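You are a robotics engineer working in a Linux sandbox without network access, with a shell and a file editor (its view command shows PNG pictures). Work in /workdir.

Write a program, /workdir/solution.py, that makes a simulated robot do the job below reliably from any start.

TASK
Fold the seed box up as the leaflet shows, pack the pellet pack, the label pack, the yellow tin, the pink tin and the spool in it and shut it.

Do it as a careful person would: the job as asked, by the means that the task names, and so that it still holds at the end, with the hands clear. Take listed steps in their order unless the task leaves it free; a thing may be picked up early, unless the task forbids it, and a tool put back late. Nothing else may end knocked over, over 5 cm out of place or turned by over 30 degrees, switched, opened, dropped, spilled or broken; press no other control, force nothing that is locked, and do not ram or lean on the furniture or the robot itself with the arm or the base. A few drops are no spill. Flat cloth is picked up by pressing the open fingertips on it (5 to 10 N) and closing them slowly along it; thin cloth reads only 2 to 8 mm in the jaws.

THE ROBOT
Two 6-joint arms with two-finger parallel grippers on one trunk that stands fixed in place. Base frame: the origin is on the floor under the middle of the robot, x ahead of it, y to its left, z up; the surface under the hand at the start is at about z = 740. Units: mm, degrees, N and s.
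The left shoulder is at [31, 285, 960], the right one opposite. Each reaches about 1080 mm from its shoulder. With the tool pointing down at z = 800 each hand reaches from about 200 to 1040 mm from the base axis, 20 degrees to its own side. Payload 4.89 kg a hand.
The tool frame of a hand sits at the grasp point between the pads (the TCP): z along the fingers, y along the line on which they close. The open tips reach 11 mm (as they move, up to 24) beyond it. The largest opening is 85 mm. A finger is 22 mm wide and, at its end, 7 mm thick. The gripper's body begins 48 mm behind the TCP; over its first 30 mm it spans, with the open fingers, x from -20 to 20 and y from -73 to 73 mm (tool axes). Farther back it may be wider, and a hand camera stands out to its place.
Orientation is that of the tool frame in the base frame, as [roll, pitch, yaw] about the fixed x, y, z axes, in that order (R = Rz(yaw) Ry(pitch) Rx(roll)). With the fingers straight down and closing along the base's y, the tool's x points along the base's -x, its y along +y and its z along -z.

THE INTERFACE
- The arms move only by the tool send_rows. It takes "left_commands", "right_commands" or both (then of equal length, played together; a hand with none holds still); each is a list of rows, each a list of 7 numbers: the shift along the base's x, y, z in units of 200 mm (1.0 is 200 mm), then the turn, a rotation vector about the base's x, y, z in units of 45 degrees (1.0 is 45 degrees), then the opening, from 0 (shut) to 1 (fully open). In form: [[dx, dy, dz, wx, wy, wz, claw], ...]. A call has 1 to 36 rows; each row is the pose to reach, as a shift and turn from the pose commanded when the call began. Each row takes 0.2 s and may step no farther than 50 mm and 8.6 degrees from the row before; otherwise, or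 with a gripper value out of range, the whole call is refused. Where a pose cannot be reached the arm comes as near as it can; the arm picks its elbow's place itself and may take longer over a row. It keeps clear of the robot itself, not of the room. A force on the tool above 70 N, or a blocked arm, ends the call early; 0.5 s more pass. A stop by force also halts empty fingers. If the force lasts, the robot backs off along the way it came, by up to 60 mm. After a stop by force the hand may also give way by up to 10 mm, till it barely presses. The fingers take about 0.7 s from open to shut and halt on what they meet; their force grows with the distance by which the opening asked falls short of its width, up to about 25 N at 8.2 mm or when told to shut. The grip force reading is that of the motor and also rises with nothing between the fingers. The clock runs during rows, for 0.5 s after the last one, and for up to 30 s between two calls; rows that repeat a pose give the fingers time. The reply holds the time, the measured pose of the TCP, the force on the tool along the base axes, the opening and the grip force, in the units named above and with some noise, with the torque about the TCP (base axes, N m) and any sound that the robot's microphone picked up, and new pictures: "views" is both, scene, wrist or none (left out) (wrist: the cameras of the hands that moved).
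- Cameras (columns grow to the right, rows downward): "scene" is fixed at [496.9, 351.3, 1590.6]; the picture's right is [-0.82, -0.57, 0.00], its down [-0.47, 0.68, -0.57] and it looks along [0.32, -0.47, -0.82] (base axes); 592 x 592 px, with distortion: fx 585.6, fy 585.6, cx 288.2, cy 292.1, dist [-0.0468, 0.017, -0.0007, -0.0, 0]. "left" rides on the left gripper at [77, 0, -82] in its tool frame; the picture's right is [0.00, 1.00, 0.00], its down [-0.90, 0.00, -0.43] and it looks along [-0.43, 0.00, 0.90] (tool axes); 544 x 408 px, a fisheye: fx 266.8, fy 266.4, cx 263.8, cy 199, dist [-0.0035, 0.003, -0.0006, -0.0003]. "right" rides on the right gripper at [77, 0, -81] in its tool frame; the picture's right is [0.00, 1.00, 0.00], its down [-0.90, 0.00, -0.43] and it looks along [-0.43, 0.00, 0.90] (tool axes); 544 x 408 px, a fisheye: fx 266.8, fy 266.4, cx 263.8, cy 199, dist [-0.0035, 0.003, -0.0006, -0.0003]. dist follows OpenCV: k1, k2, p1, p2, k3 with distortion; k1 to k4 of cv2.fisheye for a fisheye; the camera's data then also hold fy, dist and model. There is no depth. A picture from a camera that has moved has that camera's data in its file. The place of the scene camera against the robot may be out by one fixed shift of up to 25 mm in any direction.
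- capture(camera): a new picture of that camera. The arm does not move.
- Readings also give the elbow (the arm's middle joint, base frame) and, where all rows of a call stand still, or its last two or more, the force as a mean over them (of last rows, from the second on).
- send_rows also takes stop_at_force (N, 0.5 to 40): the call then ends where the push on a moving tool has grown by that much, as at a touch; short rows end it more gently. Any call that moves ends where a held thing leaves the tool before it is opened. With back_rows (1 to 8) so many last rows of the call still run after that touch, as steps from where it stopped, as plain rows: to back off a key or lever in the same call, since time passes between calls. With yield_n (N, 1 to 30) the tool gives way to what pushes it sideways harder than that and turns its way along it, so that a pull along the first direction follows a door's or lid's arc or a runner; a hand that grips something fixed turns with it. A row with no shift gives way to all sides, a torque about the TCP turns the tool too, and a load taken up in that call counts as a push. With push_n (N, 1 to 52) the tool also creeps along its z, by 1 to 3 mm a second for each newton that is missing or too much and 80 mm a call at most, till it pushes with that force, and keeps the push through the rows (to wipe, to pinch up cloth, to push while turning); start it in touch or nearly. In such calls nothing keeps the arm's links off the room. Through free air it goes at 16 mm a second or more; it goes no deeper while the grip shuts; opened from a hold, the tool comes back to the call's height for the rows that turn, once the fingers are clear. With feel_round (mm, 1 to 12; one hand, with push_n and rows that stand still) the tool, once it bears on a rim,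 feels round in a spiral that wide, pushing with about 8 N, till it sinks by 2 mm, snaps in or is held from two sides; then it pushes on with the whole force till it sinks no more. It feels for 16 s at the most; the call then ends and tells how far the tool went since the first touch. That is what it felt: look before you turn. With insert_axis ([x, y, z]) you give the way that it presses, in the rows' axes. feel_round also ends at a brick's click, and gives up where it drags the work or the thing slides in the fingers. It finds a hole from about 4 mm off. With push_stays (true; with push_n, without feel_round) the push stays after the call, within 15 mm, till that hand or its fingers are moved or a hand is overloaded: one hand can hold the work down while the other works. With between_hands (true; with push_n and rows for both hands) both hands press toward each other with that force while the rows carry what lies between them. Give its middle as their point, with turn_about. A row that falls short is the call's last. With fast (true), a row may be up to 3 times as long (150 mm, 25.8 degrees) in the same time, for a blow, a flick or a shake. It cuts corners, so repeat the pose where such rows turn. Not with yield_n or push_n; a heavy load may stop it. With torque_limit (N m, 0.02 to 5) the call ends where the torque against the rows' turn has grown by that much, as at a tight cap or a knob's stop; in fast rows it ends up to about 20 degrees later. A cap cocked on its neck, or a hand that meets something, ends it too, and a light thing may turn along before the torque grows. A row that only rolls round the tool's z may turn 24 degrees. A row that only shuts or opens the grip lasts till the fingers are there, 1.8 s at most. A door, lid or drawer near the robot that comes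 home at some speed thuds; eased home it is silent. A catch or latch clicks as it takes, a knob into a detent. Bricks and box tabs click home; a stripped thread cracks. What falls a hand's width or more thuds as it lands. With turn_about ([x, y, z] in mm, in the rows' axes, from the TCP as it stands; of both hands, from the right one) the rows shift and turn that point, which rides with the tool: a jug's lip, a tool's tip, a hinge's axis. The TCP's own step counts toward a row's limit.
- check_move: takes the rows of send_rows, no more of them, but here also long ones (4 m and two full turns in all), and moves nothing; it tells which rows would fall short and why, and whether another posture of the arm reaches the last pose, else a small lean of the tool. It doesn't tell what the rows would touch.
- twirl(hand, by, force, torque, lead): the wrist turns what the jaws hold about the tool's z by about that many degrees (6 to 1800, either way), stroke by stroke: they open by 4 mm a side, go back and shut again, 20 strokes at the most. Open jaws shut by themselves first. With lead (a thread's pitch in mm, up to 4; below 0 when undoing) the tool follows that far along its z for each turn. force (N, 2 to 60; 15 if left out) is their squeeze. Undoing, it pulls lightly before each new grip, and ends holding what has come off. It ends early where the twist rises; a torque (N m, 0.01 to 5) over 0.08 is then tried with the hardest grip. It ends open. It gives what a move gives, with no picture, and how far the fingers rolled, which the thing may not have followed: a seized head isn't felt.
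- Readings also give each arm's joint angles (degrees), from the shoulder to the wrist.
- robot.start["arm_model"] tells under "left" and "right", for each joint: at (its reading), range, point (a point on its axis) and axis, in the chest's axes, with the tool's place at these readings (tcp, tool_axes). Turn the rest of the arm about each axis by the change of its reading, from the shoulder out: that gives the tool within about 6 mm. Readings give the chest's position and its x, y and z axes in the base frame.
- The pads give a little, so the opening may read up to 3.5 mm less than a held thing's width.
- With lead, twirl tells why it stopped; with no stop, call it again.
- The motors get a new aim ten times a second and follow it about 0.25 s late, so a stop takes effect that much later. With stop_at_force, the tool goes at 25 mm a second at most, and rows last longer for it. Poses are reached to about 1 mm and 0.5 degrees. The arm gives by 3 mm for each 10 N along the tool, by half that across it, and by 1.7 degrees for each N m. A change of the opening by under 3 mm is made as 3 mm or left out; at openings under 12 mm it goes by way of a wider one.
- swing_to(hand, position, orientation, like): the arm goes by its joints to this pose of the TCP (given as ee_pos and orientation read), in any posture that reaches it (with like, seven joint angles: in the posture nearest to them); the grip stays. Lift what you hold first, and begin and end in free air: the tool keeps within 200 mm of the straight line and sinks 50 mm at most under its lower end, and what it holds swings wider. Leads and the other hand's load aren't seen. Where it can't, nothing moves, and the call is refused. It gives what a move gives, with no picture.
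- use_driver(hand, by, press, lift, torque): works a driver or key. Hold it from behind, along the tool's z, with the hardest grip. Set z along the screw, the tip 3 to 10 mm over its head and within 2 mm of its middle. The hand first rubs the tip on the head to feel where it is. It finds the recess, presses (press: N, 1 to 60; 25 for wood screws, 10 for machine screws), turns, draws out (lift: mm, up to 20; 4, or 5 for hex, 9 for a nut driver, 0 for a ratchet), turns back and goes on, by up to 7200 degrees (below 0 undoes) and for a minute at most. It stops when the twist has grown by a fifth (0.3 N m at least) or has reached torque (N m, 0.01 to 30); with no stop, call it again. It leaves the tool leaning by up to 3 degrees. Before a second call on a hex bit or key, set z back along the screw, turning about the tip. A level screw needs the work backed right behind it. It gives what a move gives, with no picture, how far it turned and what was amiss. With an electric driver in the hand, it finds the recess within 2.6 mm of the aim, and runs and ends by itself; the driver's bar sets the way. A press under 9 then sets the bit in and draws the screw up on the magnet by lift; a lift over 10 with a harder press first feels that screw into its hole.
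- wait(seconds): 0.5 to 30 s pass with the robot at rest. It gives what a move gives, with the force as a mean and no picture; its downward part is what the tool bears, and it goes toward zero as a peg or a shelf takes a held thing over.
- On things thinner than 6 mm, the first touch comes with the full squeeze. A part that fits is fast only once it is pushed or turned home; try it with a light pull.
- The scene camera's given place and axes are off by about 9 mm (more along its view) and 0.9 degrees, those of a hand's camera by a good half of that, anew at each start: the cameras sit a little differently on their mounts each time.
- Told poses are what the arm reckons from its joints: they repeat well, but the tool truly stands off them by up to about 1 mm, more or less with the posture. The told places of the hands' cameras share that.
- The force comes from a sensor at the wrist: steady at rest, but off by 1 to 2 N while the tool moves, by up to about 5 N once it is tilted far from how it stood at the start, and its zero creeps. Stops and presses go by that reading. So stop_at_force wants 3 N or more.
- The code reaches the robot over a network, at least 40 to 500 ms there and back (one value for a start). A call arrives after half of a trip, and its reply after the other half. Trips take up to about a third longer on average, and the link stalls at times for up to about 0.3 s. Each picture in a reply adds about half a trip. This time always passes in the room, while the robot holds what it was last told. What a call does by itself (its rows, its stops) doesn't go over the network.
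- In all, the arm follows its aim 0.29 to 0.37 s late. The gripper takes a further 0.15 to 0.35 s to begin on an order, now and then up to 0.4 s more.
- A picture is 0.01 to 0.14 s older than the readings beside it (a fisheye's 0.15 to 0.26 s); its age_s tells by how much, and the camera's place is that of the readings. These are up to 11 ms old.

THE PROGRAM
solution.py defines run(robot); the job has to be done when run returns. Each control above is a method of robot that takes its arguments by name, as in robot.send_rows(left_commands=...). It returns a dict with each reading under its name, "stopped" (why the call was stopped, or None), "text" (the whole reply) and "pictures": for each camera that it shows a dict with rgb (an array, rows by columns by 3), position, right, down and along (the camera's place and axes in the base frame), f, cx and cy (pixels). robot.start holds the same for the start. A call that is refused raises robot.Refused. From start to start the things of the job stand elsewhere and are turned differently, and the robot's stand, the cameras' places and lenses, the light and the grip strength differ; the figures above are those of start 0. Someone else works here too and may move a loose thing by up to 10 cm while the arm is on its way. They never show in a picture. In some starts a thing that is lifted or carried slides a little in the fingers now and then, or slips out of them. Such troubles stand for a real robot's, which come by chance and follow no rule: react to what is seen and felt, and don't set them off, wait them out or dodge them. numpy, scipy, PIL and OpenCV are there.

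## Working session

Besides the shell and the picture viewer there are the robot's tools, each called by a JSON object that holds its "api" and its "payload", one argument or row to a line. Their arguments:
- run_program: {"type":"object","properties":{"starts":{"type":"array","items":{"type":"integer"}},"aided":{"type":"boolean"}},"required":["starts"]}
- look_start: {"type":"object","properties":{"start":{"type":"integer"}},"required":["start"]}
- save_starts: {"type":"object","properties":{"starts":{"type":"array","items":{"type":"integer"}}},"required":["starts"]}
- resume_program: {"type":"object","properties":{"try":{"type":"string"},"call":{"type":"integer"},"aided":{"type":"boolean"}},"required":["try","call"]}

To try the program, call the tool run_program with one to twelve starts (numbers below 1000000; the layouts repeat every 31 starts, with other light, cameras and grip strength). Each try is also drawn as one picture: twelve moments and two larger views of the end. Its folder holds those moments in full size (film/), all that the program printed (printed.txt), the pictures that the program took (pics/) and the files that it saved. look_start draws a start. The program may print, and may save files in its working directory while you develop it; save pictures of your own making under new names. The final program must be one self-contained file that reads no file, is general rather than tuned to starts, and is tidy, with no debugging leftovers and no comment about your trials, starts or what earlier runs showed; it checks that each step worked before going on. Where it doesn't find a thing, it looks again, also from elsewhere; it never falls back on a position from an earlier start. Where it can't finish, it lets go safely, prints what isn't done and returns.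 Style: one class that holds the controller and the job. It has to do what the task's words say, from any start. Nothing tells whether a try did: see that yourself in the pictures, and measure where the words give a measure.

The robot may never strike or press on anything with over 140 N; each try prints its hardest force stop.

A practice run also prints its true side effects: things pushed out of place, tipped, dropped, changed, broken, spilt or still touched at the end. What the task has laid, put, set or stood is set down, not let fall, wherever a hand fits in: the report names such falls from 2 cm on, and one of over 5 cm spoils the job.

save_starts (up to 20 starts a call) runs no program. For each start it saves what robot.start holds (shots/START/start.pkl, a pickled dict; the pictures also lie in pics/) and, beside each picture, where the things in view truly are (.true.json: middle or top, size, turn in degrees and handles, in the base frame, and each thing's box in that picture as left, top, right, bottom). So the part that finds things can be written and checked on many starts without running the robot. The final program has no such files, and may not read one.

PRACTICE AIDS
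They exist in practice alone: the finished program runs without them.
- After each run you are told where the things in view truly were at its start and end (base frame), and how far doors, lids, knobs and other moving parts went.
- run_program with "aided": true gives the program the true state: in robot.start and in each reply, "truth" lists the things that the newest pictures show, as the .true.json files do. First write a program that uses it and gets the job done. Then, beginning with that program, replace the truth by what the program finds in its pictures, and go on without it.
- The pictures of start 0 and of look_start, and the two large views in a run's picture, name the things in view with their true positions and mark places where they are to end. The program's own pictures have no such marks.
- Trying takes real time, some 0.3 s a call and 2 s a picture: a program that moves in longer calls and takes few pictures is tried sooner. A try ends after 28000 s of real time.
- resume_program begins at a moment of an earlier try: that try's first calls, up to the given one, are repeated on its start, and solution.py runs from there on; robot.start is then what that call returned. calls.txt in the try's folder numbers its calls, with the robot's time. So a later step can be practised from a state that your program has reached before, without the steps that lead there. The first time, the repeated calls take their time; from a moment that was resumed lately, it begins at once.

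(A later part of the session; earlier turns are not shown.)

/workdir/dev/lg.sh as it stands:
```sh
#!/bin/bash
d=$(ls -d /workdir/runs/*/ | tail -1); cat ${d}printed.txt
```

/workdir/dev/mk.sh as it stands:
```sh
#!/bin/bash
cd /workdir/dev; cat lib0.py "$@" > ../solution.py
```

```bash
cd /workdir/w; sed -n 290,320p job.py; cat dbg.py; cat mk.sh; cat lg.sh; cat sum.sh; cat ed.py; cat t.py
```

```text
    def roll_front(self):
        """Stand the wall up with the outer pad, turn its liner down with the inner one and squeeze them together."""
        h = 'left'
        at = lambda y, z, lean=0, g=58: self.front_pose(52, y, z, 10, g, lean)
        self.go(h, at(-110, 115, 45), at(-105, 80, 45), rest=2)
        self.go(h, at(-50, 79, 45), at(-37, 63, 25), step=7, swing=5)
        self.go(h, at(-36.5, 53, 25), at(-37.5, 42, 20), at(-41.5, 31, 14), at(-48, 21, 7, 50), at(-57, 13, 0, 40),
                at(-63, 9, 0, 32), at(-66, 8, 0, 25), step=4, rest=2); self.note('rolled', h)
        for y, z, g in ((-70, 9, 18), (-74, 10, 12), (-83, 11, 0)):
            self.go(h, at(y, z, 0, g), step=4, rest=3); self.note('pinch', h)
        flat = self.measured(h).g < 3 * CARD + 3
        self.go(h, self.aim[h]._replace(g=30 if flat else 60), rest=4)
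        self.rise(h, 100)
        return flat

    def click_front(self):
        """Press on the rim until both tabs have clicked into their slots."""
        h = 'left'
        for x, force in ((30, 34), (-45, 40), (55, 40)):
            q = self.pose([x, -82.5, 58], [-.2, .1, -1])
            self.go(h, shifted(q, 25 * Z), shifted(q, 4 * Z), rest=3)
            self.tare(h)
            self.nudge(h, -19 * Z, step=3, rest=2)
            self.press(h, force * Z, mask=Z); self.note('rim', h)
            self.rise(h, 80)
            if self.clicks >= 2:
                return True
        return False

    def fold_front(self):

np.set_printoptions(precision=1, suppress=True, linewidth=200)
import pickle,os,glob
class Dbg(Job):
    peek=None
    def __init__(s, robot):
        super().__init__(robot); s.n=0; s.truth={}; s.seen={}; s.see(s.reply); s.stage=None; s.tag=None
        s.dry=getattr(robot,'dry',None) is True
        if s.dry:
            if robot.state: s.__dict__.update({k:v for k,v in robot.state.items() if k not in('aim','dry')})
            return
        val=lambda f: np.array(list(map(float,os.path.basename(f)[:-4].split('_'))))
        if s.reply['time_s']>1:
            near=[f for f in glob.glob('/workdir/w/st/*.pkl') if (abs(val(f)-val(s.key()))<[.9,25,25]).all()]
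            if not near: raise SystemExit('no state for '+s.key())
            d=pickle.load(open(max(near,key=os.path.getmtime),'rb')); s.aim={h:Pose(*q) for h,q in d.pop('aim').items()}
            s.__dict__.update(d); s.see(s.reply); print('state loaded')
        else:
            s.tag='%03d'%(round(sum(s.reply['left_ee_pos'])*10+sum(s.reply['right_ee_pos'])*10)%1000); print('log',s.tag)
    def key(s): return '/workdir/w/st/%.1f_%.0f_%.0f.pkl'%(s.reply['time_s'],sum(s.reply['left_ee_pos'])*10,sum(s.reply['right_ee_pos'])*10)
    def state(s):
        d={k:v for k,v in s.__dict__.items() if k not in('robot','reply','aim','dry','peek')}; d['aim']={h:tuple(q) for h,q in s.aim.items()}; return d
    def save(s):
        if not s.dry: pickle.dump(s.state(),open(s.key(),'wb'))
    def move(s,**kw):
        if s.peek and not s.dry: kw['views']=s.peek
        try: return super().move(**kw)
        finally: s.save()
    def see(s,r):
        s.seen={x['name'].replace('seed box ',''):x for x in r.get('truth') or []}; s.truth.update(s.seen)
    def sent(s,rows):
        s.n+=1; s.see(s.reply)
        known=('stopped in','time_s','left_','right_','chest','left joints allow','right joints allow')
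        extra=[l for l in s.reply['text'].split('\n') if not l.startswith(known)]
        if s.peek: s.angles()
        if extra or s.reply['stopped']: s.log(f'#{s.n} >>',' / '.join(extra)[:200], str(s.reply['stopped'] or '')[:70])
    def log(s,*a):
        if s.dry: return
        with open(f'/workdir/w/log/{RUN}_{s.tag}.txt','a') as f: print(*a,file=f)
    def look(s,h):
        r=s.robot.capture(camera=h); s.n+=1; s.see(r); s.reply={**s.reply,'time_s':r.get('time_s',s.reply['time_s'])}
        pickle.dump(dict(h=h,picture=r['pictures'][h],seen=s.seen,state=s.state()),open(f'/workdir/w/log/{RUN}_{s.tag}_{s.n:03d}.pkl','wb'))
        s.angles(); return s.read(h,r['pictures'][h])
    def error(s):
        b=s.seen.get('seed box') or s.truth.get('seed box')
        if not b: return ''
        e=s.box_place()-[*b['centre'][:2],b['yaw']]; e[2]=wrap(e[2]); return e
    def note(s,tag,*a):
        if s.dry: return
        t=f'#{s.n} {tag} t={s.reply["time_s"]:.0f}'
        if tag=='calibrated': return s.log(t,'err',s.error(),'in %.2f'%np.mean(abs(a[0])<1),*s.mount.values())
        if tag=='fit':
            b=s.seen.get('seed box'); e=a[2][:3]-[*b['centre'][:2],b['yaw']] if b else np.zeros(3); e[2]=wrap(e[2])
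            return s.log(t,'good',a[0],'stray',a[1],'err',e if b else '?',' '.join(f'{n[:2]}{n[-2:] if " " in n else ""}{h if len(h)<2 else ""}={v:.0f}' for (n,h),v in zip(a[3],a[2][3:])))
        if tag=='thing':
            b=s.seen.get(a[0]); e=np.array(a[2])-[*b['centre'][:2],b['yaw']] if b and a[2] else '?'
            if not isinstance(e,str): e[2]=wrap(2*e[2])/2*('pack' in a[0])
            return s.log(t,a[0],'%.2f'%a[1],np.array(a[2]),'err',e)
        if tag=='tray': return s.log(t,a[0],'%.2f'%a[1],a[2])
        if tag=='angle': return s.log(t,a[0],'%.1f'%a[1])
        for h in a or HANDS:
            m=s.measured(h)
            t+=f' | {h[0].upper()} {s.tip(h)} e{s.axes.T@(m.p-s.aim[h].p)} F{s.force(h)} g{m.g:.1f}'
        s.log(t)
    def press(s,*a,**k):
        if not s.dry: return super().press(*a,**k)
    def angles(s):
        ab=lambda n: ''.join(w[0] for w in n.split()).upper() if ' ' in n else n
        b=s.seen.get('seed box')
        s.log(f'   look {s.n}',' '.join(f'{ab(n)}={x["now"]:.0f}' for n,x in sorted(s.seen.items()) if 'now' in x and abs(x['now'])>=.5),('box',b['centre'],b['yaw'],b['tilt']) if b else '')
    def tuck_lid(s):
        s.peek='wrist'
        try: return super().tuck_lid()
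        finally: s.peek=None
    def steps(s,first=None,last=None):
        names=list(s.STEPS); names=names[names.index(first or names[0]):names.index(last or names[-1])+1]
        for n in names:
            s.save(); s.log(f'=== {n} after call {s.n} t={s.reply["time_s"]:.1f} edge={s.edge}')
            try:
                if getattr(s,n)() is False: raise Failed(n)
            except Failed as e:
                s.log('FAILED',n,e); print('FAILED',n,e); s.stand_clear(); return
        s.save(); s.log(f'=== end after call {s.n} t={s.reply["time_s"]:.1f}')
#!/bin/bash
cd /workdir/w; n=$(ls ../runs | tail -1 | cut -c1-3); printf "RUN='%03d'\n" $((10#$n+1)) > run_id.py; cat core.py see.py job.py run_id.py dbg.py "$@" > ../solution.py; cat run_id.py
#!/bin/bash
sed 's/[LR]BE=.. //g; s/(.box., //; s/si\[0.*li=9. ba/ba/; s/[LR]FE=.. //g; s/[LR]S=.. //g; s/g0.0//g; s/ e\[[^]]*\]//g; s/FW=[89]. //; s/IW=[89]. //; s/WT=[89]. //; s/\.0,/,/g' | sed -E 's/ +/ /g' | cut -c1-${1:-140}
#!/bin/bash
# brief summary of logs
for f in "$@"; do echo "--- $f"; grep -E "FAILED|angle t|calibrated|>>|slipped|set down|drag|tray|rolled|rim t|lid down|=== end" $f | grep -v "right hand): the held" | grep -v "force on the tool changed" | sed -E 's/ e\[[^]]*\]//g; s/ t=[0-9]+//; s/ +/ /g' | cut -c1-110 | tr '\n' ';' ; echo; done
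def rep(s,a,b):
    assert s.count(a)==1,(s.count(a),a)
    return s.replace(a,b)
def between(s,a,b,new):
    i=s.index(a); j=s.index(b,i) if b else len(s)
    return s[:i]+new+s[j:]
def run(robot):
    Dbg(robot).steps()
```

```bash
cd /workdir/w; ls ../runs | tail -4; cat log/049_14.txt | ./lg.sh
```

```text
046_start59
047_start45
048_start35
049_start45
#78 edge t=176 | R [-163.3 -24. 0.8] F[-18. 0.5 3.1] 
#79 arc t=179 | L [ 9.9 -24.9 7.2] F[ 8.9 0.6 35.6] | R [-137.7 -23.6 44.9] F[-10.5 1.1 9.9] 
#82 over t=188 | R [-79.9 26. 23.3] F[-9.7 -0.8 13.2] 
#84 over t=195 | R [-79.4 25.5 22.1] F[-7.7 -1.2 11.9] 
#86 over t=201 | R [-78.7 25.9 21.4] F[-6.6 -0.9 10.3] 
 look 90 LBE=-21 LFE=-21 RBE=-21 RFE=-21 [665, -231, 741.0], 180, 0)
#90 fit t=210 good 762 stray 0 err [ 0.2 2.5 -0.5] si[0]=87 si[1]=87 frar[0]=-21 frar[1]=-20 baar[0]=-21 baar[1]=-21
#90 angle t=210 side 86.6
```

{"api": "resume_program", "payload": {
  "try": "048_start35",
  "call": 309,
  "aided": true
}}

```text
start 35: the program crashed; ended at 744 s after 0 calls; force stops 0; side effects: none; picture: runs/050_start35/film.png
truly, at the start (base frame, mm): seed box middle [744.0, -280.0, 741.0], turned -176.0 degrees; pellet pack middle [668.0, -15.0, 752.0], turned -64.0 degrees; seed box inside top [744.0, -281.0, 743.0], turned -176.0 degrees; label pack middle [980.0, 30.0, 750.0], turned 39.0 degrees; yellow tin middle [883.0, -47.0, 751.0], turned 22.0 degrees; pink tin middle [762.0, 42.0, 751.0], turned -124.0 degrees; spool middle [741.0, 206.0, 753.0], turned -145.0 degrees; seed box right back ear middle [626.0, -400.0, 741.0], turned to 0.0 degrees (shut 90.0, open 0.0); seed box back wall middle [752.0, -392.0, 741.0], turned to -0.0 degrees (shut 90.0, open 0.0);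 seed box right lid wing middle [644.0, -510.0, 741.0], turned to 0.0 degrees (shut 90.0, open 0.0); seed box lid middle [760.0, -498.0, 741.0], turned to 0.0 degrees (shut 90.0, open 0.0); seed box right side middle [617.0, -289.0, 741.0], turned to 0.0 degrees (shut 90.0, open 0.0); seed box lid flap middle [768.0, -600.0, 741.0], turned to 0.0 degrees (shut 90.0, open 0.0); seed box left back ear middle [879.0, -382.0, 741.0], turned to 0.0 degrees (shut 90.0, open 0.0); seed box left lid wing middle [877.0, -493.0, 741.0], turned to 0.0 degrees (shut 90.0, open 0.0); seed box left side middle [871.0, -270.0, 741.0], turned to 0.0 degrees (shut 90.0, open 0.0)
truly, at the end (base frame, mm): seed box middle [651.0, -139.0, 741.0], turned 178.0 degrees; pellet pack middle [605.0, -112.0, 755.0], turned -2.0 degrees; seed box inside top [651.0, -141.0, 743.0], turned 178.0 degrees; label pack middle [690.0, -107.0, 753.0], turned 3.0 degrees; yellow tin middle [895.0, 13.0, 751.0], turned 4.0 degrees; pink tin middle [765.0, 50.0, 751.0], turned -132.0 degrees; spool middle [741.0, 206.0, 753.0], turned -145.0 degrees; seed box lid flap middle [643.0, -399.0, 882.0], turned to 67.6 degrees (shut 90.0, open 0.0); seed box left lid wing middle [740.0, -330.0, 834.0], turned to 96.6 degrees (shut 90.0, open 0.0); seed box lid middle [645.0, -336.0, 816.0], turned to -0.6 degrees (shut 90.0, open 0.0); seed box right lid wing middle [550.0, -324.0, 834.0], turned to 94.9 degrees (shut 90.0, open 0.0); seed box wall top middle [653.0, -56.0, 793.0], turned to 89.1 degrees (shut 90.0, open 0.0); seed box left back ear middle [721.0, -225.0, 767.0], turned to 89.7 degrees (shut 90.0, open 0.0); seed box left side middle [753.0, -142.0, 767.0], turned to 89.4 degrees (shut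 90.0, open 0.0); seed box front wall middle [653.0, -52.0, 767.0], turned to 89.4 degrees (shut 90.0, open 0.0); seed box back wall middle [648.0, -247.0, 756.0], turned to 34.4 degrees (shut 90.0, open 0.0)
truly, parts that move: seed box right back ear turns from 90 (shut) to 0 (open) degrees: 0 at the start, 0 to 90.1 on the way, 90.1 at the end; seed box back wall turns from 90 (shut) to 0 (open) degrees: -0 at the start, -0.1 to 90.5 on the way, 34.4 at the end; seed box right lid wing turns from 90 (shut) to 0 (open) degrees: 0 at the start, 0 to 95 on the way, 94.9 at the end; seed box lid turns from 90 (shut) to 0 (open) degrees: 0 at the start, -0.6 to 13.3 on the way, -0.6 at the end; seed box right side turns from 90 (shut) to 0 (open) degrees: 0 at the start, 0 to 89.2 on the way, 89.2 at the end; seed box lid flap turns from 90 (shut) to 0 (open) degrees: 0 at the start, 0 to 118.5 on the way, 67.6 at the end; seed box left back ear turns from 90 (shut) to 0 (open) degrees: 0 at the start, 0 to 90 on the way, 89.7 at the end; seed box left lid wing turns from 90 (shut) to 0 (open) degrees: 0 at the start, 0 to 96.7 on the way, 96.6 at the end
no state for /workdir/w/st/743.5_19383_15842.pkl
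```

```bash
cd /workdir/w; sed -n '295,330p' ../runs/048_start35/calls.txt | cut -c1-150; cat log/048_27.txt | ./lg.sh | grep -n -E "===|tray|set down|gripped" ; ls -t st | head -80 | tr '\n' ' '; ls st | grep -E '^7[34]'
```

```text
295 716.1 s send_rows
296 718.3 s send_rows
297 718.4 s capture
298 719.7 s send_rows
299 721.7 s send_rows
300 724.0 s send_rows
301 726.4 s send_rows
302 728.8 s send_rows
303 732.0 s send_rows
304 733.9 s send_rows
305 735.5 s send_rows
306 737.2 s send_rows
307 738.8 s send_rows
308 740.4 s send_rows
309 743.1 s send_rows
310 743.2 s capture
311 749.6 s send_rows
312 754.0 s send_rows
313 756.1 s send_rows
314 762.1 s send_rows
315 763.5 s send_rows
316 766.5 s send_rows
317 770.9 s send_rows
318 772.7 s send_rows
319 774.6 s send_rows
320 776.4 s send_rows
321 778.2 s send_rows
322 780.2 s send_rows
323 786.2 s send_rows
324 787.8 s send_rows
325 788.9 s send_rows
326 793.9 s send_rows
327 794.0 s capture
328 800.5 s send_rows
329 803.5 s send_rows
330 805.6 s send_rows
210.1_12254_12368.pkl 204.9_12253_13477.pkl 203.8_12252_13324.pkl 201.3_12252_12660.pkl 197.2_12251_13325.pkl 194.7_12253_12677.pkl 190.6_12253_13320.pkl 188.1_12252_12688.pkl 182.6_12252_13449.pkl 180.7_12251_14379.pkl 179.1_12251_14043.pkl 175.6_12252_13840.pkl 174.1_12252_13842.pkl 172.6_12252_13841.pkl 171.1_12253_13844.pkl 168.4_12252_13989.pkl 166.3_12252_15224.pkl 161.0_12249_12382.pkl 159.5_12248_12384.pkl 888.7_17920_15925.pkl 887.6_17921_15905.pkl 885.8_17898_15905.pkl 880.7_17897_12372.pkl 879.5_17432_12371.pkl 877.9_16522_12369.pkl 871.9_16521_13765.pkl 869.8_14457_13771.pkl 868.0_14455_13765.pkl 866.2_14487_13762.pkl 861.8_15090_13814.pkl 858.8_15091_13749.pkl 857.4_14279_13749.pkl 851.4_14278_11096.pkl 849.4_14413_11096.pkl 846.4_17904_11100.pkl 839.8_17902_15899.pkl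 834.8_17903_12373.pkl 833.7_17431_12371.pkl 832.1_16530_12371.pkl 826.0_16530_13794.pkl 824.0_14261_13818.pkl 822.2_14269_13811.pkl 820.4_14381_13823.pkl 816.0_15094_13839.pkl 813.0_15092_13749.pkl 811.6_14335_13752.pkl 805.6_14335_11089.pkl 803.5_14413_11089.pkl 800.5_17831_11089.pkl 793.9_17830_15836.pkl 788.9_17827_12316.pkl 787.8_17336_12316.pkl 786.2_16441_12314.pkl 780.2_16443_13568.pkl 778.2_14220_13592.pkl 776.4_14220_13635.pkl 774.6_14220_13687.pkl 772.7_14220_13720.pkl 770.9_14272_13719.pkl 766.5_15004_13719.pkl 763.5_15004_13674.pkl 762.1_14242_13672.pkl 756.1_14241_11036.pkl 754.0_14317_11036.pkl 749.6_17851_11032.pkl 743.1_17846_15842.pkl 740.4_17837_11755.pkl 738.8_16082_11751.pkl 737.2_14886_11754.pkl 735.5_12902_11751.pkl 733.9_12008_11751.pkl 732.0_12007_11750.pkl 728.8_12529_11749.pkl 726.4_15041_11745.pkl 724.0_17136_11749.pkl 721.7_17138_11749.pkl 719.7_17437_11749.pkl 718.3_17643_11750.pkl 716.1_15451_11755.pkl 714.4_13393_11749.pkl 73.5_12227_9975.pkl
73.9_16519_12048.pkl
730.4_15070_11799.pkl
731.6_15071_11756.pkl
732.0_12007_11750.pkl
732.9_17610_11794.pkl
733.2_17845_10983.pkl
733.9_12008_11751.pkl
733.9_12546_11760.pkl
734.6_13221_13112.pkl
735.3_17391_11792.pkl
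735.5_12902_11751.pkl
737.0_12029_11763.pkl
737.2_14886_11754.pkl
737.4_14429_10975.pkl
737.5_17094_11793.pkl
738.8_16082_11751.pkl
739.0_12029_11763.pkl
739.1_13222_10146.pkl
739.2_14352_10976.pkl
74.0_16067_14061.pkl
74.1_12238_9978.pkl
74.2_12235_9978.pkl
74.6_11860_12911.pkl
74.8_12712_11348.pkl
740.0_17094_11793.pkl
740.4_17837_11755.pkl
740.6_12926_11763.pkl
740.8_14349_10976.pkl
740.9_14449_10146.pkl
742.3_14916_11765.pkl
742.3_15510_11792.pkl
742.5_15356_10146.pkl
743.1_17846_15842.pkl
743.9_16124_11763.pkl
744.4_14165_11792.pkl
744.9_17878_10147.pkl
745.3_17857_11766.pkl
747.2_14351_13812.pkl
747.6_13658_11797.pkl
748.0_17858_15859.pkl
749.2_17879_15861.pkl
749.4_14351_13821.pkl
749.6_17851_11032.pkl
749.7_13659_11797.pklcat: log/048_27.txt: No such file or directory
```

```bash
cd /workdir/w; ls log | grep -E '^04[78]' | grep txt; cat log/048_*.txt | ./lg.sh | head -70; cat ../runs/050_start35/printed.txt; ls ../runs/050_start35
```

```text
047_14.txt
047_27.txt
no state for /workdir/w/st/743.5_19383_15842.pkl
calls.txt
film
film.png
printed.txt
solution.pycat: 'log/048_*.txt': No such file or directory
```

View /workdir/runs/050_start35/film.png

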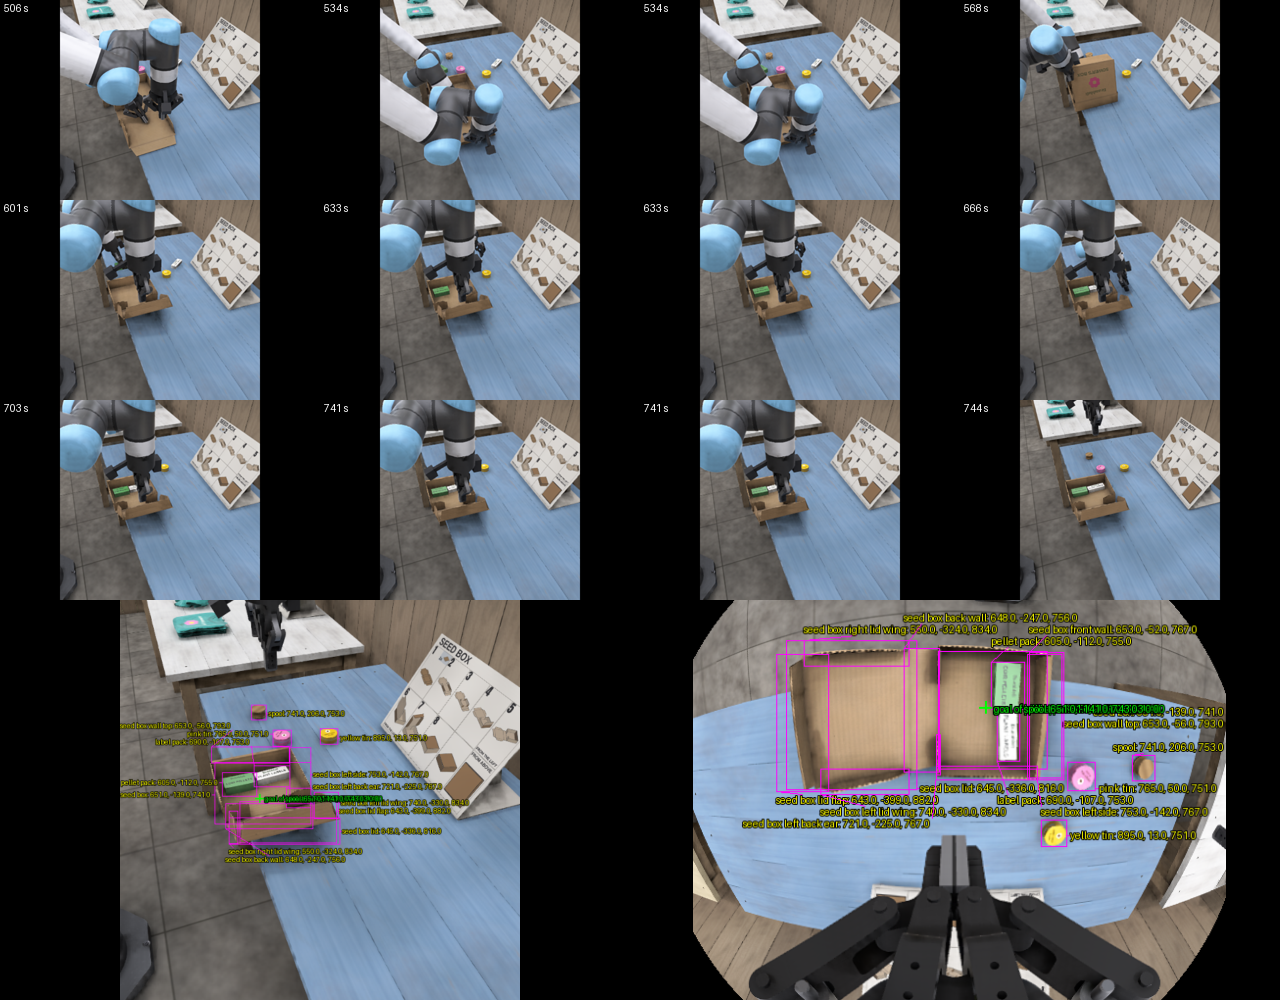

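```bash
cd /workdir/w; cat log/047_27.txt | ./lg.sh | grep -v "^ look" | head -90; diff <(cut -d' ' -f1-4 ../runs/048_start35/calls.txt | head -309) <(cut -d' ' -f1-4 ../runs/050_start35/calls.txt) | head -20
```

```text
#202 edge t=514 | R [-10.2 354. 0.1] F[ 1. 11. 2.8] 
#204 arc t=519 | L [ -8.7 199.2 7.5] F[-0.4 -6.7 33.7] | R [-10.1 332. 38.3] F[ 0.8 10.5 11.1] 
#206 over t=526 | R [-10.2 297.6 25.8] F[0. 5.5 1.5] 
#208 over t=531 | R [ -9.8 297.7 26. ] F[-0.4 4.5 2.1] 
#210 over t=537 | R [-10.1 297.5 25.9] F[-2. 4. 2.9] 
#214 fit t=545 good 575 stray 0 err [ 0.6 -0. -0.1] si[0]=89 si[1]=89 frar[0]=89 frar[1]=89 baar[0]=90 baar[1]=90 fr=88 ri=85 li=95 wi[0]=94
#214 angle t=545 flap 66.3
=== raise_back after call 214 t=545.4 edge=589.4362119817046
#219 hold t=556 | L [ 0.7 -25.4 7.3] F[ 1.4 -0.1 25.4] 
#227 fit t=582 good 654 stray 0 err [-0.8 -1.8 0.1] ba=41 li=1 wi[0]=95 fl=60
=== pack after call 227 t=581.8 edge=589.4362119817046
#231 thing t=591 pellet pack 1.03 [659.3 84.2 115.5] err [ 0.3 -1.8 -0.5]
#234 gripped t=597 | L [ -0.1 -222.4 7.6] F[0.2 0.1 0.1] g39.2
#237 >> stopped in row 11 (left hand): the force on the tool changed by as muc
#237 set down t=606 | L [ 41.6 -27.4 10.6] F[1.6 0. 0.8] g39.2
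#242 thing t=614 label pack 0.76 [983.5 30.4 38.5] err [ 3.5 0.4 -0.5]
#244 on top t=622 | L [-325.7 -170. 23.1] F[0.1 0.8 2. ] 
#248 thing t=632 label pack 0.96 [872.6 76.9 36.6] err [ 2.6 1.9 -0.4]
#251 gripped t=639 | L [-215.5 -219.6 7.4] F[ 0.3 -1.2 0.3] g29.6
#254 >> stopped in row 11 (left hand): the force on the tool changed by as muc
#254 set down t=646 | L [-44.5 -31.9 10.3] F[0.5 0.1 0.7] g29.6
#259 thing t=653 yellow tin 1.07 [884.6 -48.4 -0.5] err [ 1.6 -1.4 -0. ]
#262 gripped t=659 | L [-227.8 -90. 5.7] F[ 0.1 -0.1 0.4] g49.6
#265 >> stopped in row 11 (left hand): the force on the tool changed by as muc
#265 set down t=667 | L [-61.8 24.1 8.8] F[ 0. -0.6 0.7] g49.6
#270 thing t=674 pink tin 0.90 [763.8 40.5 -0.3] err [ 1.8 -1.5 -0. ]
#273 gripped t=680 | L [-107.2 -179.4 6.1] F[0.2 0.2 0.6] g49.6
#274 >> stopped in row 7 (left hand): the held thing left the tool; the comman
#274 stop t=682 | L [ -2.8 -150.8 76. ] F[ 0.2 -0.5 -1.1] g42.9 | R [ 40.8 319.4 250. ] F[ 0.1 -0.6 -1.2] 
#274 slipped t=682 | L [ -2.8 -150.8 76. ] F[ 0.2 -0.5 -1.1] g42.9
#278 fit t=688 good 624 stray 0 err [-0.3 -1.2 -0.1] ba=45 li=-0 wi[0]=95 fl=55
#278 tray t=688 pellet pack 0.99 [ 28.8 -28.1]
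#278 tray t=688 label pack 1.00 [ -3.2 -36.2]
#278 tray t=688 yellow tin 0.89 [-51.3 27.8]
#278 tray t=688 pink tin 0.00 [179.9 680.1]
#278 tray t=688 spool 0.31 [72.7 47.9]
#283 thing t=695 pink tin 1.13 [694.5 43.4 1.2] err [0.5 0.4 0. ]
#285 thing t=698 pink tin 1.01 [695.2 42.2 -3.1] err [ 1.2 -0.8 0. ]
#288 gripped t=703 | L [ -38.4 -180.1 5.6] F[ 0.3 -0.2 0.6] g49.2
#291 >> stopped in row 11 (left hand): the force on the tool changed by as muc
#291 set down t=711 | L [-3. 35. 8.4] F[ 0.1 -1.1 -0. ] g49.2
#296 thing t=718 spool 1.12 [743.5 205.4 -0.1] err [ 2.5 -0.6 -0. ]
#299 gripped t=724 | L [ -86.2 -344.6 6.2] F[0.2 0.5 0.2] g43.7
#302 >> stopped in row 11 (left hand): the force on the tool changed by as muc
#302 set down t=732 | L [54. 28.2 9.3] F[ 0.6 -0.2 1. ] g43.7
#309 fit t=743 good 615 stray 0 err [ 0.6 -0.4 -0.4] ba=45 li=-2 wi[0]=96 fl=55
#309 tray t=743 pellet pack 1.00 [ 27.2 -33.7]
#309 tray t=743 label pack 1.00 [ -4.7 -25.3]
#309 tray t=743 yellow tin 0.89 [-52.1 27.2]
#309 tray t=743 pink tin 0.89 [12. 38.5]
#309 tray t=743 spool 1.25 [59.9 30. ]
=== shut after call 309 t=743.1 edge=589.4362119817046
#313 lid 125 t=762 | L [ 0.5 -85.9 53.6] F[ 2.6 -1.8 11.6] | R [ 10.1 34.9 145.5] F[-1.9 3.9 1.7] 
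#315 lid 155 t=766 | L [ 0.6 -129.9 86.3] F[-0.1 0.7 -0.4] | R [ 10.1 -12. 100.4] F[ 0.8 -1.6 1. ] 
#316 flap bent t=771 | L [ 0.5 -82.1 60.3] F[ 0.3 -2.1 1.2] | R [ 10.6 -12.4 100.5] F[ 0.9 -0.7 -0.1] 
#318 lid 160 t=775 | L [ 0.8 -82.4 55.2] F[ 2.9 -2.3 14.3] | R [ 10.7 -15.1 94.7] F[ 2.1 -0.2 3.9] 
#319 lid 165 t=776 | L [ 0.8 -82.3 55.2] F[ 2.8 -2.5 14.3] | R [ 10.4 -17.6 86.7] F[2.4 0.7 4.4] 
#320 lid 170 t=778 | L [ 0.7 -82.4 55.1] F[ 2.4 -2.9 13.9] | R [ 10. -18.2 81.2] F[ 4.2 5.1 11.6] 
#322 lid 70 t=786 | L [ -0. -229.8 130.6] F[ 0.1 0.4 -0.5] | R [ 10.1 162.5 144. ] F[ 0.6 -1.3 0.2] 
#326 fit t=794 good 582 stray 0 err [-0.5 -0.5 0.1] ba=52 li=44 wi[0]=94 fl=74
#330 lid 125 t=812 | L [ 0.2 -86.3 53.4] F[ 3.1 -1.6 11.7] | R [ 10.3 35. 146.4] F[ 0.7 -1.2 0.1] 
#332 lid 155 t=816 | L [ 0.6 -129.8 86.4] F[ 0.1 0.8 -0. ] | R [ 9.4 -11.2 104.6] F[ 1.5 3.4 10.9] 
#333 flap bent t=820 | L [ 0. -83. 61.] F[-0.8 -4.9 2.2] | R [ 9.3 -11.6 102.5] F[-0.4 1.3 6.5] 
#335 lid 160 t=824 | L [ 0. -83.8 48.1] F[-0.7 -6.7 -0.1] | R [ 9.6 -14. 100.1] F[ 3.9 6.4 17.3] 
#337 lid 70 t=832 | L [ 0.5 -230.2 129.7] F[-0.5 -0.3 0.1] | R [ 10. 162.7 143.6] F[-0.3 0.7 0.3] 
#341 fit t=840 good 61 stray 93 err [ -4.6 -66.2 1.5] ba=71 li=70 wi[0]=94 fl=86
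#345 lid 125 t=857 | L [ 0.3 -86.3 48.1] F[-0.4 -0.2 0.9] | R [ 10.4 34.7 145.9] F[ 0. -0.7 -0.3] 
#347 lid 155 t=862 | L [ 0.6 -129.9 86. ] F[-0.3 0.4 -0.3] | R [ 9.3 -11.4 101.7] F[-0.2 1.2 2.8] 
#348 flap bent t=866 | L [ -1.2 -83.8 69. ] F[ 2.7 -15.4 14.7] | R [ 9.3 -6.6 100.7] F[-1.4 16.3 1.9] 
#350 lid 160 t=870 | L [ -1.8 -83. 65.9] F[ 4.2 -16.8 31.3] | R [ 9.1 -7.9 100.5] F[ 1. 21.5 16.3] 
#352 lid 70 t=878 | L [ 0.6 -229.5 129.7] F[-0.3 -0.3 0.4] | R [ 9.9 162.9 143.4] F[-1.3 1.4 0.4] 
#356 fit t=886 good 44 stray 118 err [ -6.9 -98. 2.6] ba=49 li=55 wi[0]=94 fl=86
FAILED shut the lid does not stay shut
258,263c258,263
< 258 651.2 s send_rows
< 259 653.4 s send_rows
< 260 653.5 s capture
< 261 654.8 s send_rows
< 262 656.7 s send_rows
< 263 659.1 s send_rows
---
> 258 651.4 s send_rows
> 259 653.5 s send_rows
> 260 653.6 s capture
> 261 655.6 s send_rows
> 262 657.6 s send_rows
> 263 659.9 s send_rows
265,309c265,309
< 265 663.8 s send_rows
< 266 667.0 s send_rows
< 267 669.0 s send_rows
< 268 670.5 s send_rows
< 269 672.3 s send_rows
```

```bash
cd /workdir/w; nproc; ./mk.sh t.py; OMP_NUM_THREADS=1 python dry.py L 6 22 | tail -5
```

```text
2
RUN='051'
6: 296 calls 831s [-106  -12   20] r15 draw pel 102 r15 pel r15 draw lab 44 r15 lab r15 yel r15 pin r15 spo
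22: 294 calls 818s [-178   25   29] [-71  10  12] r15 pel r15 lab r15 yel r15 pin r15 spo
```

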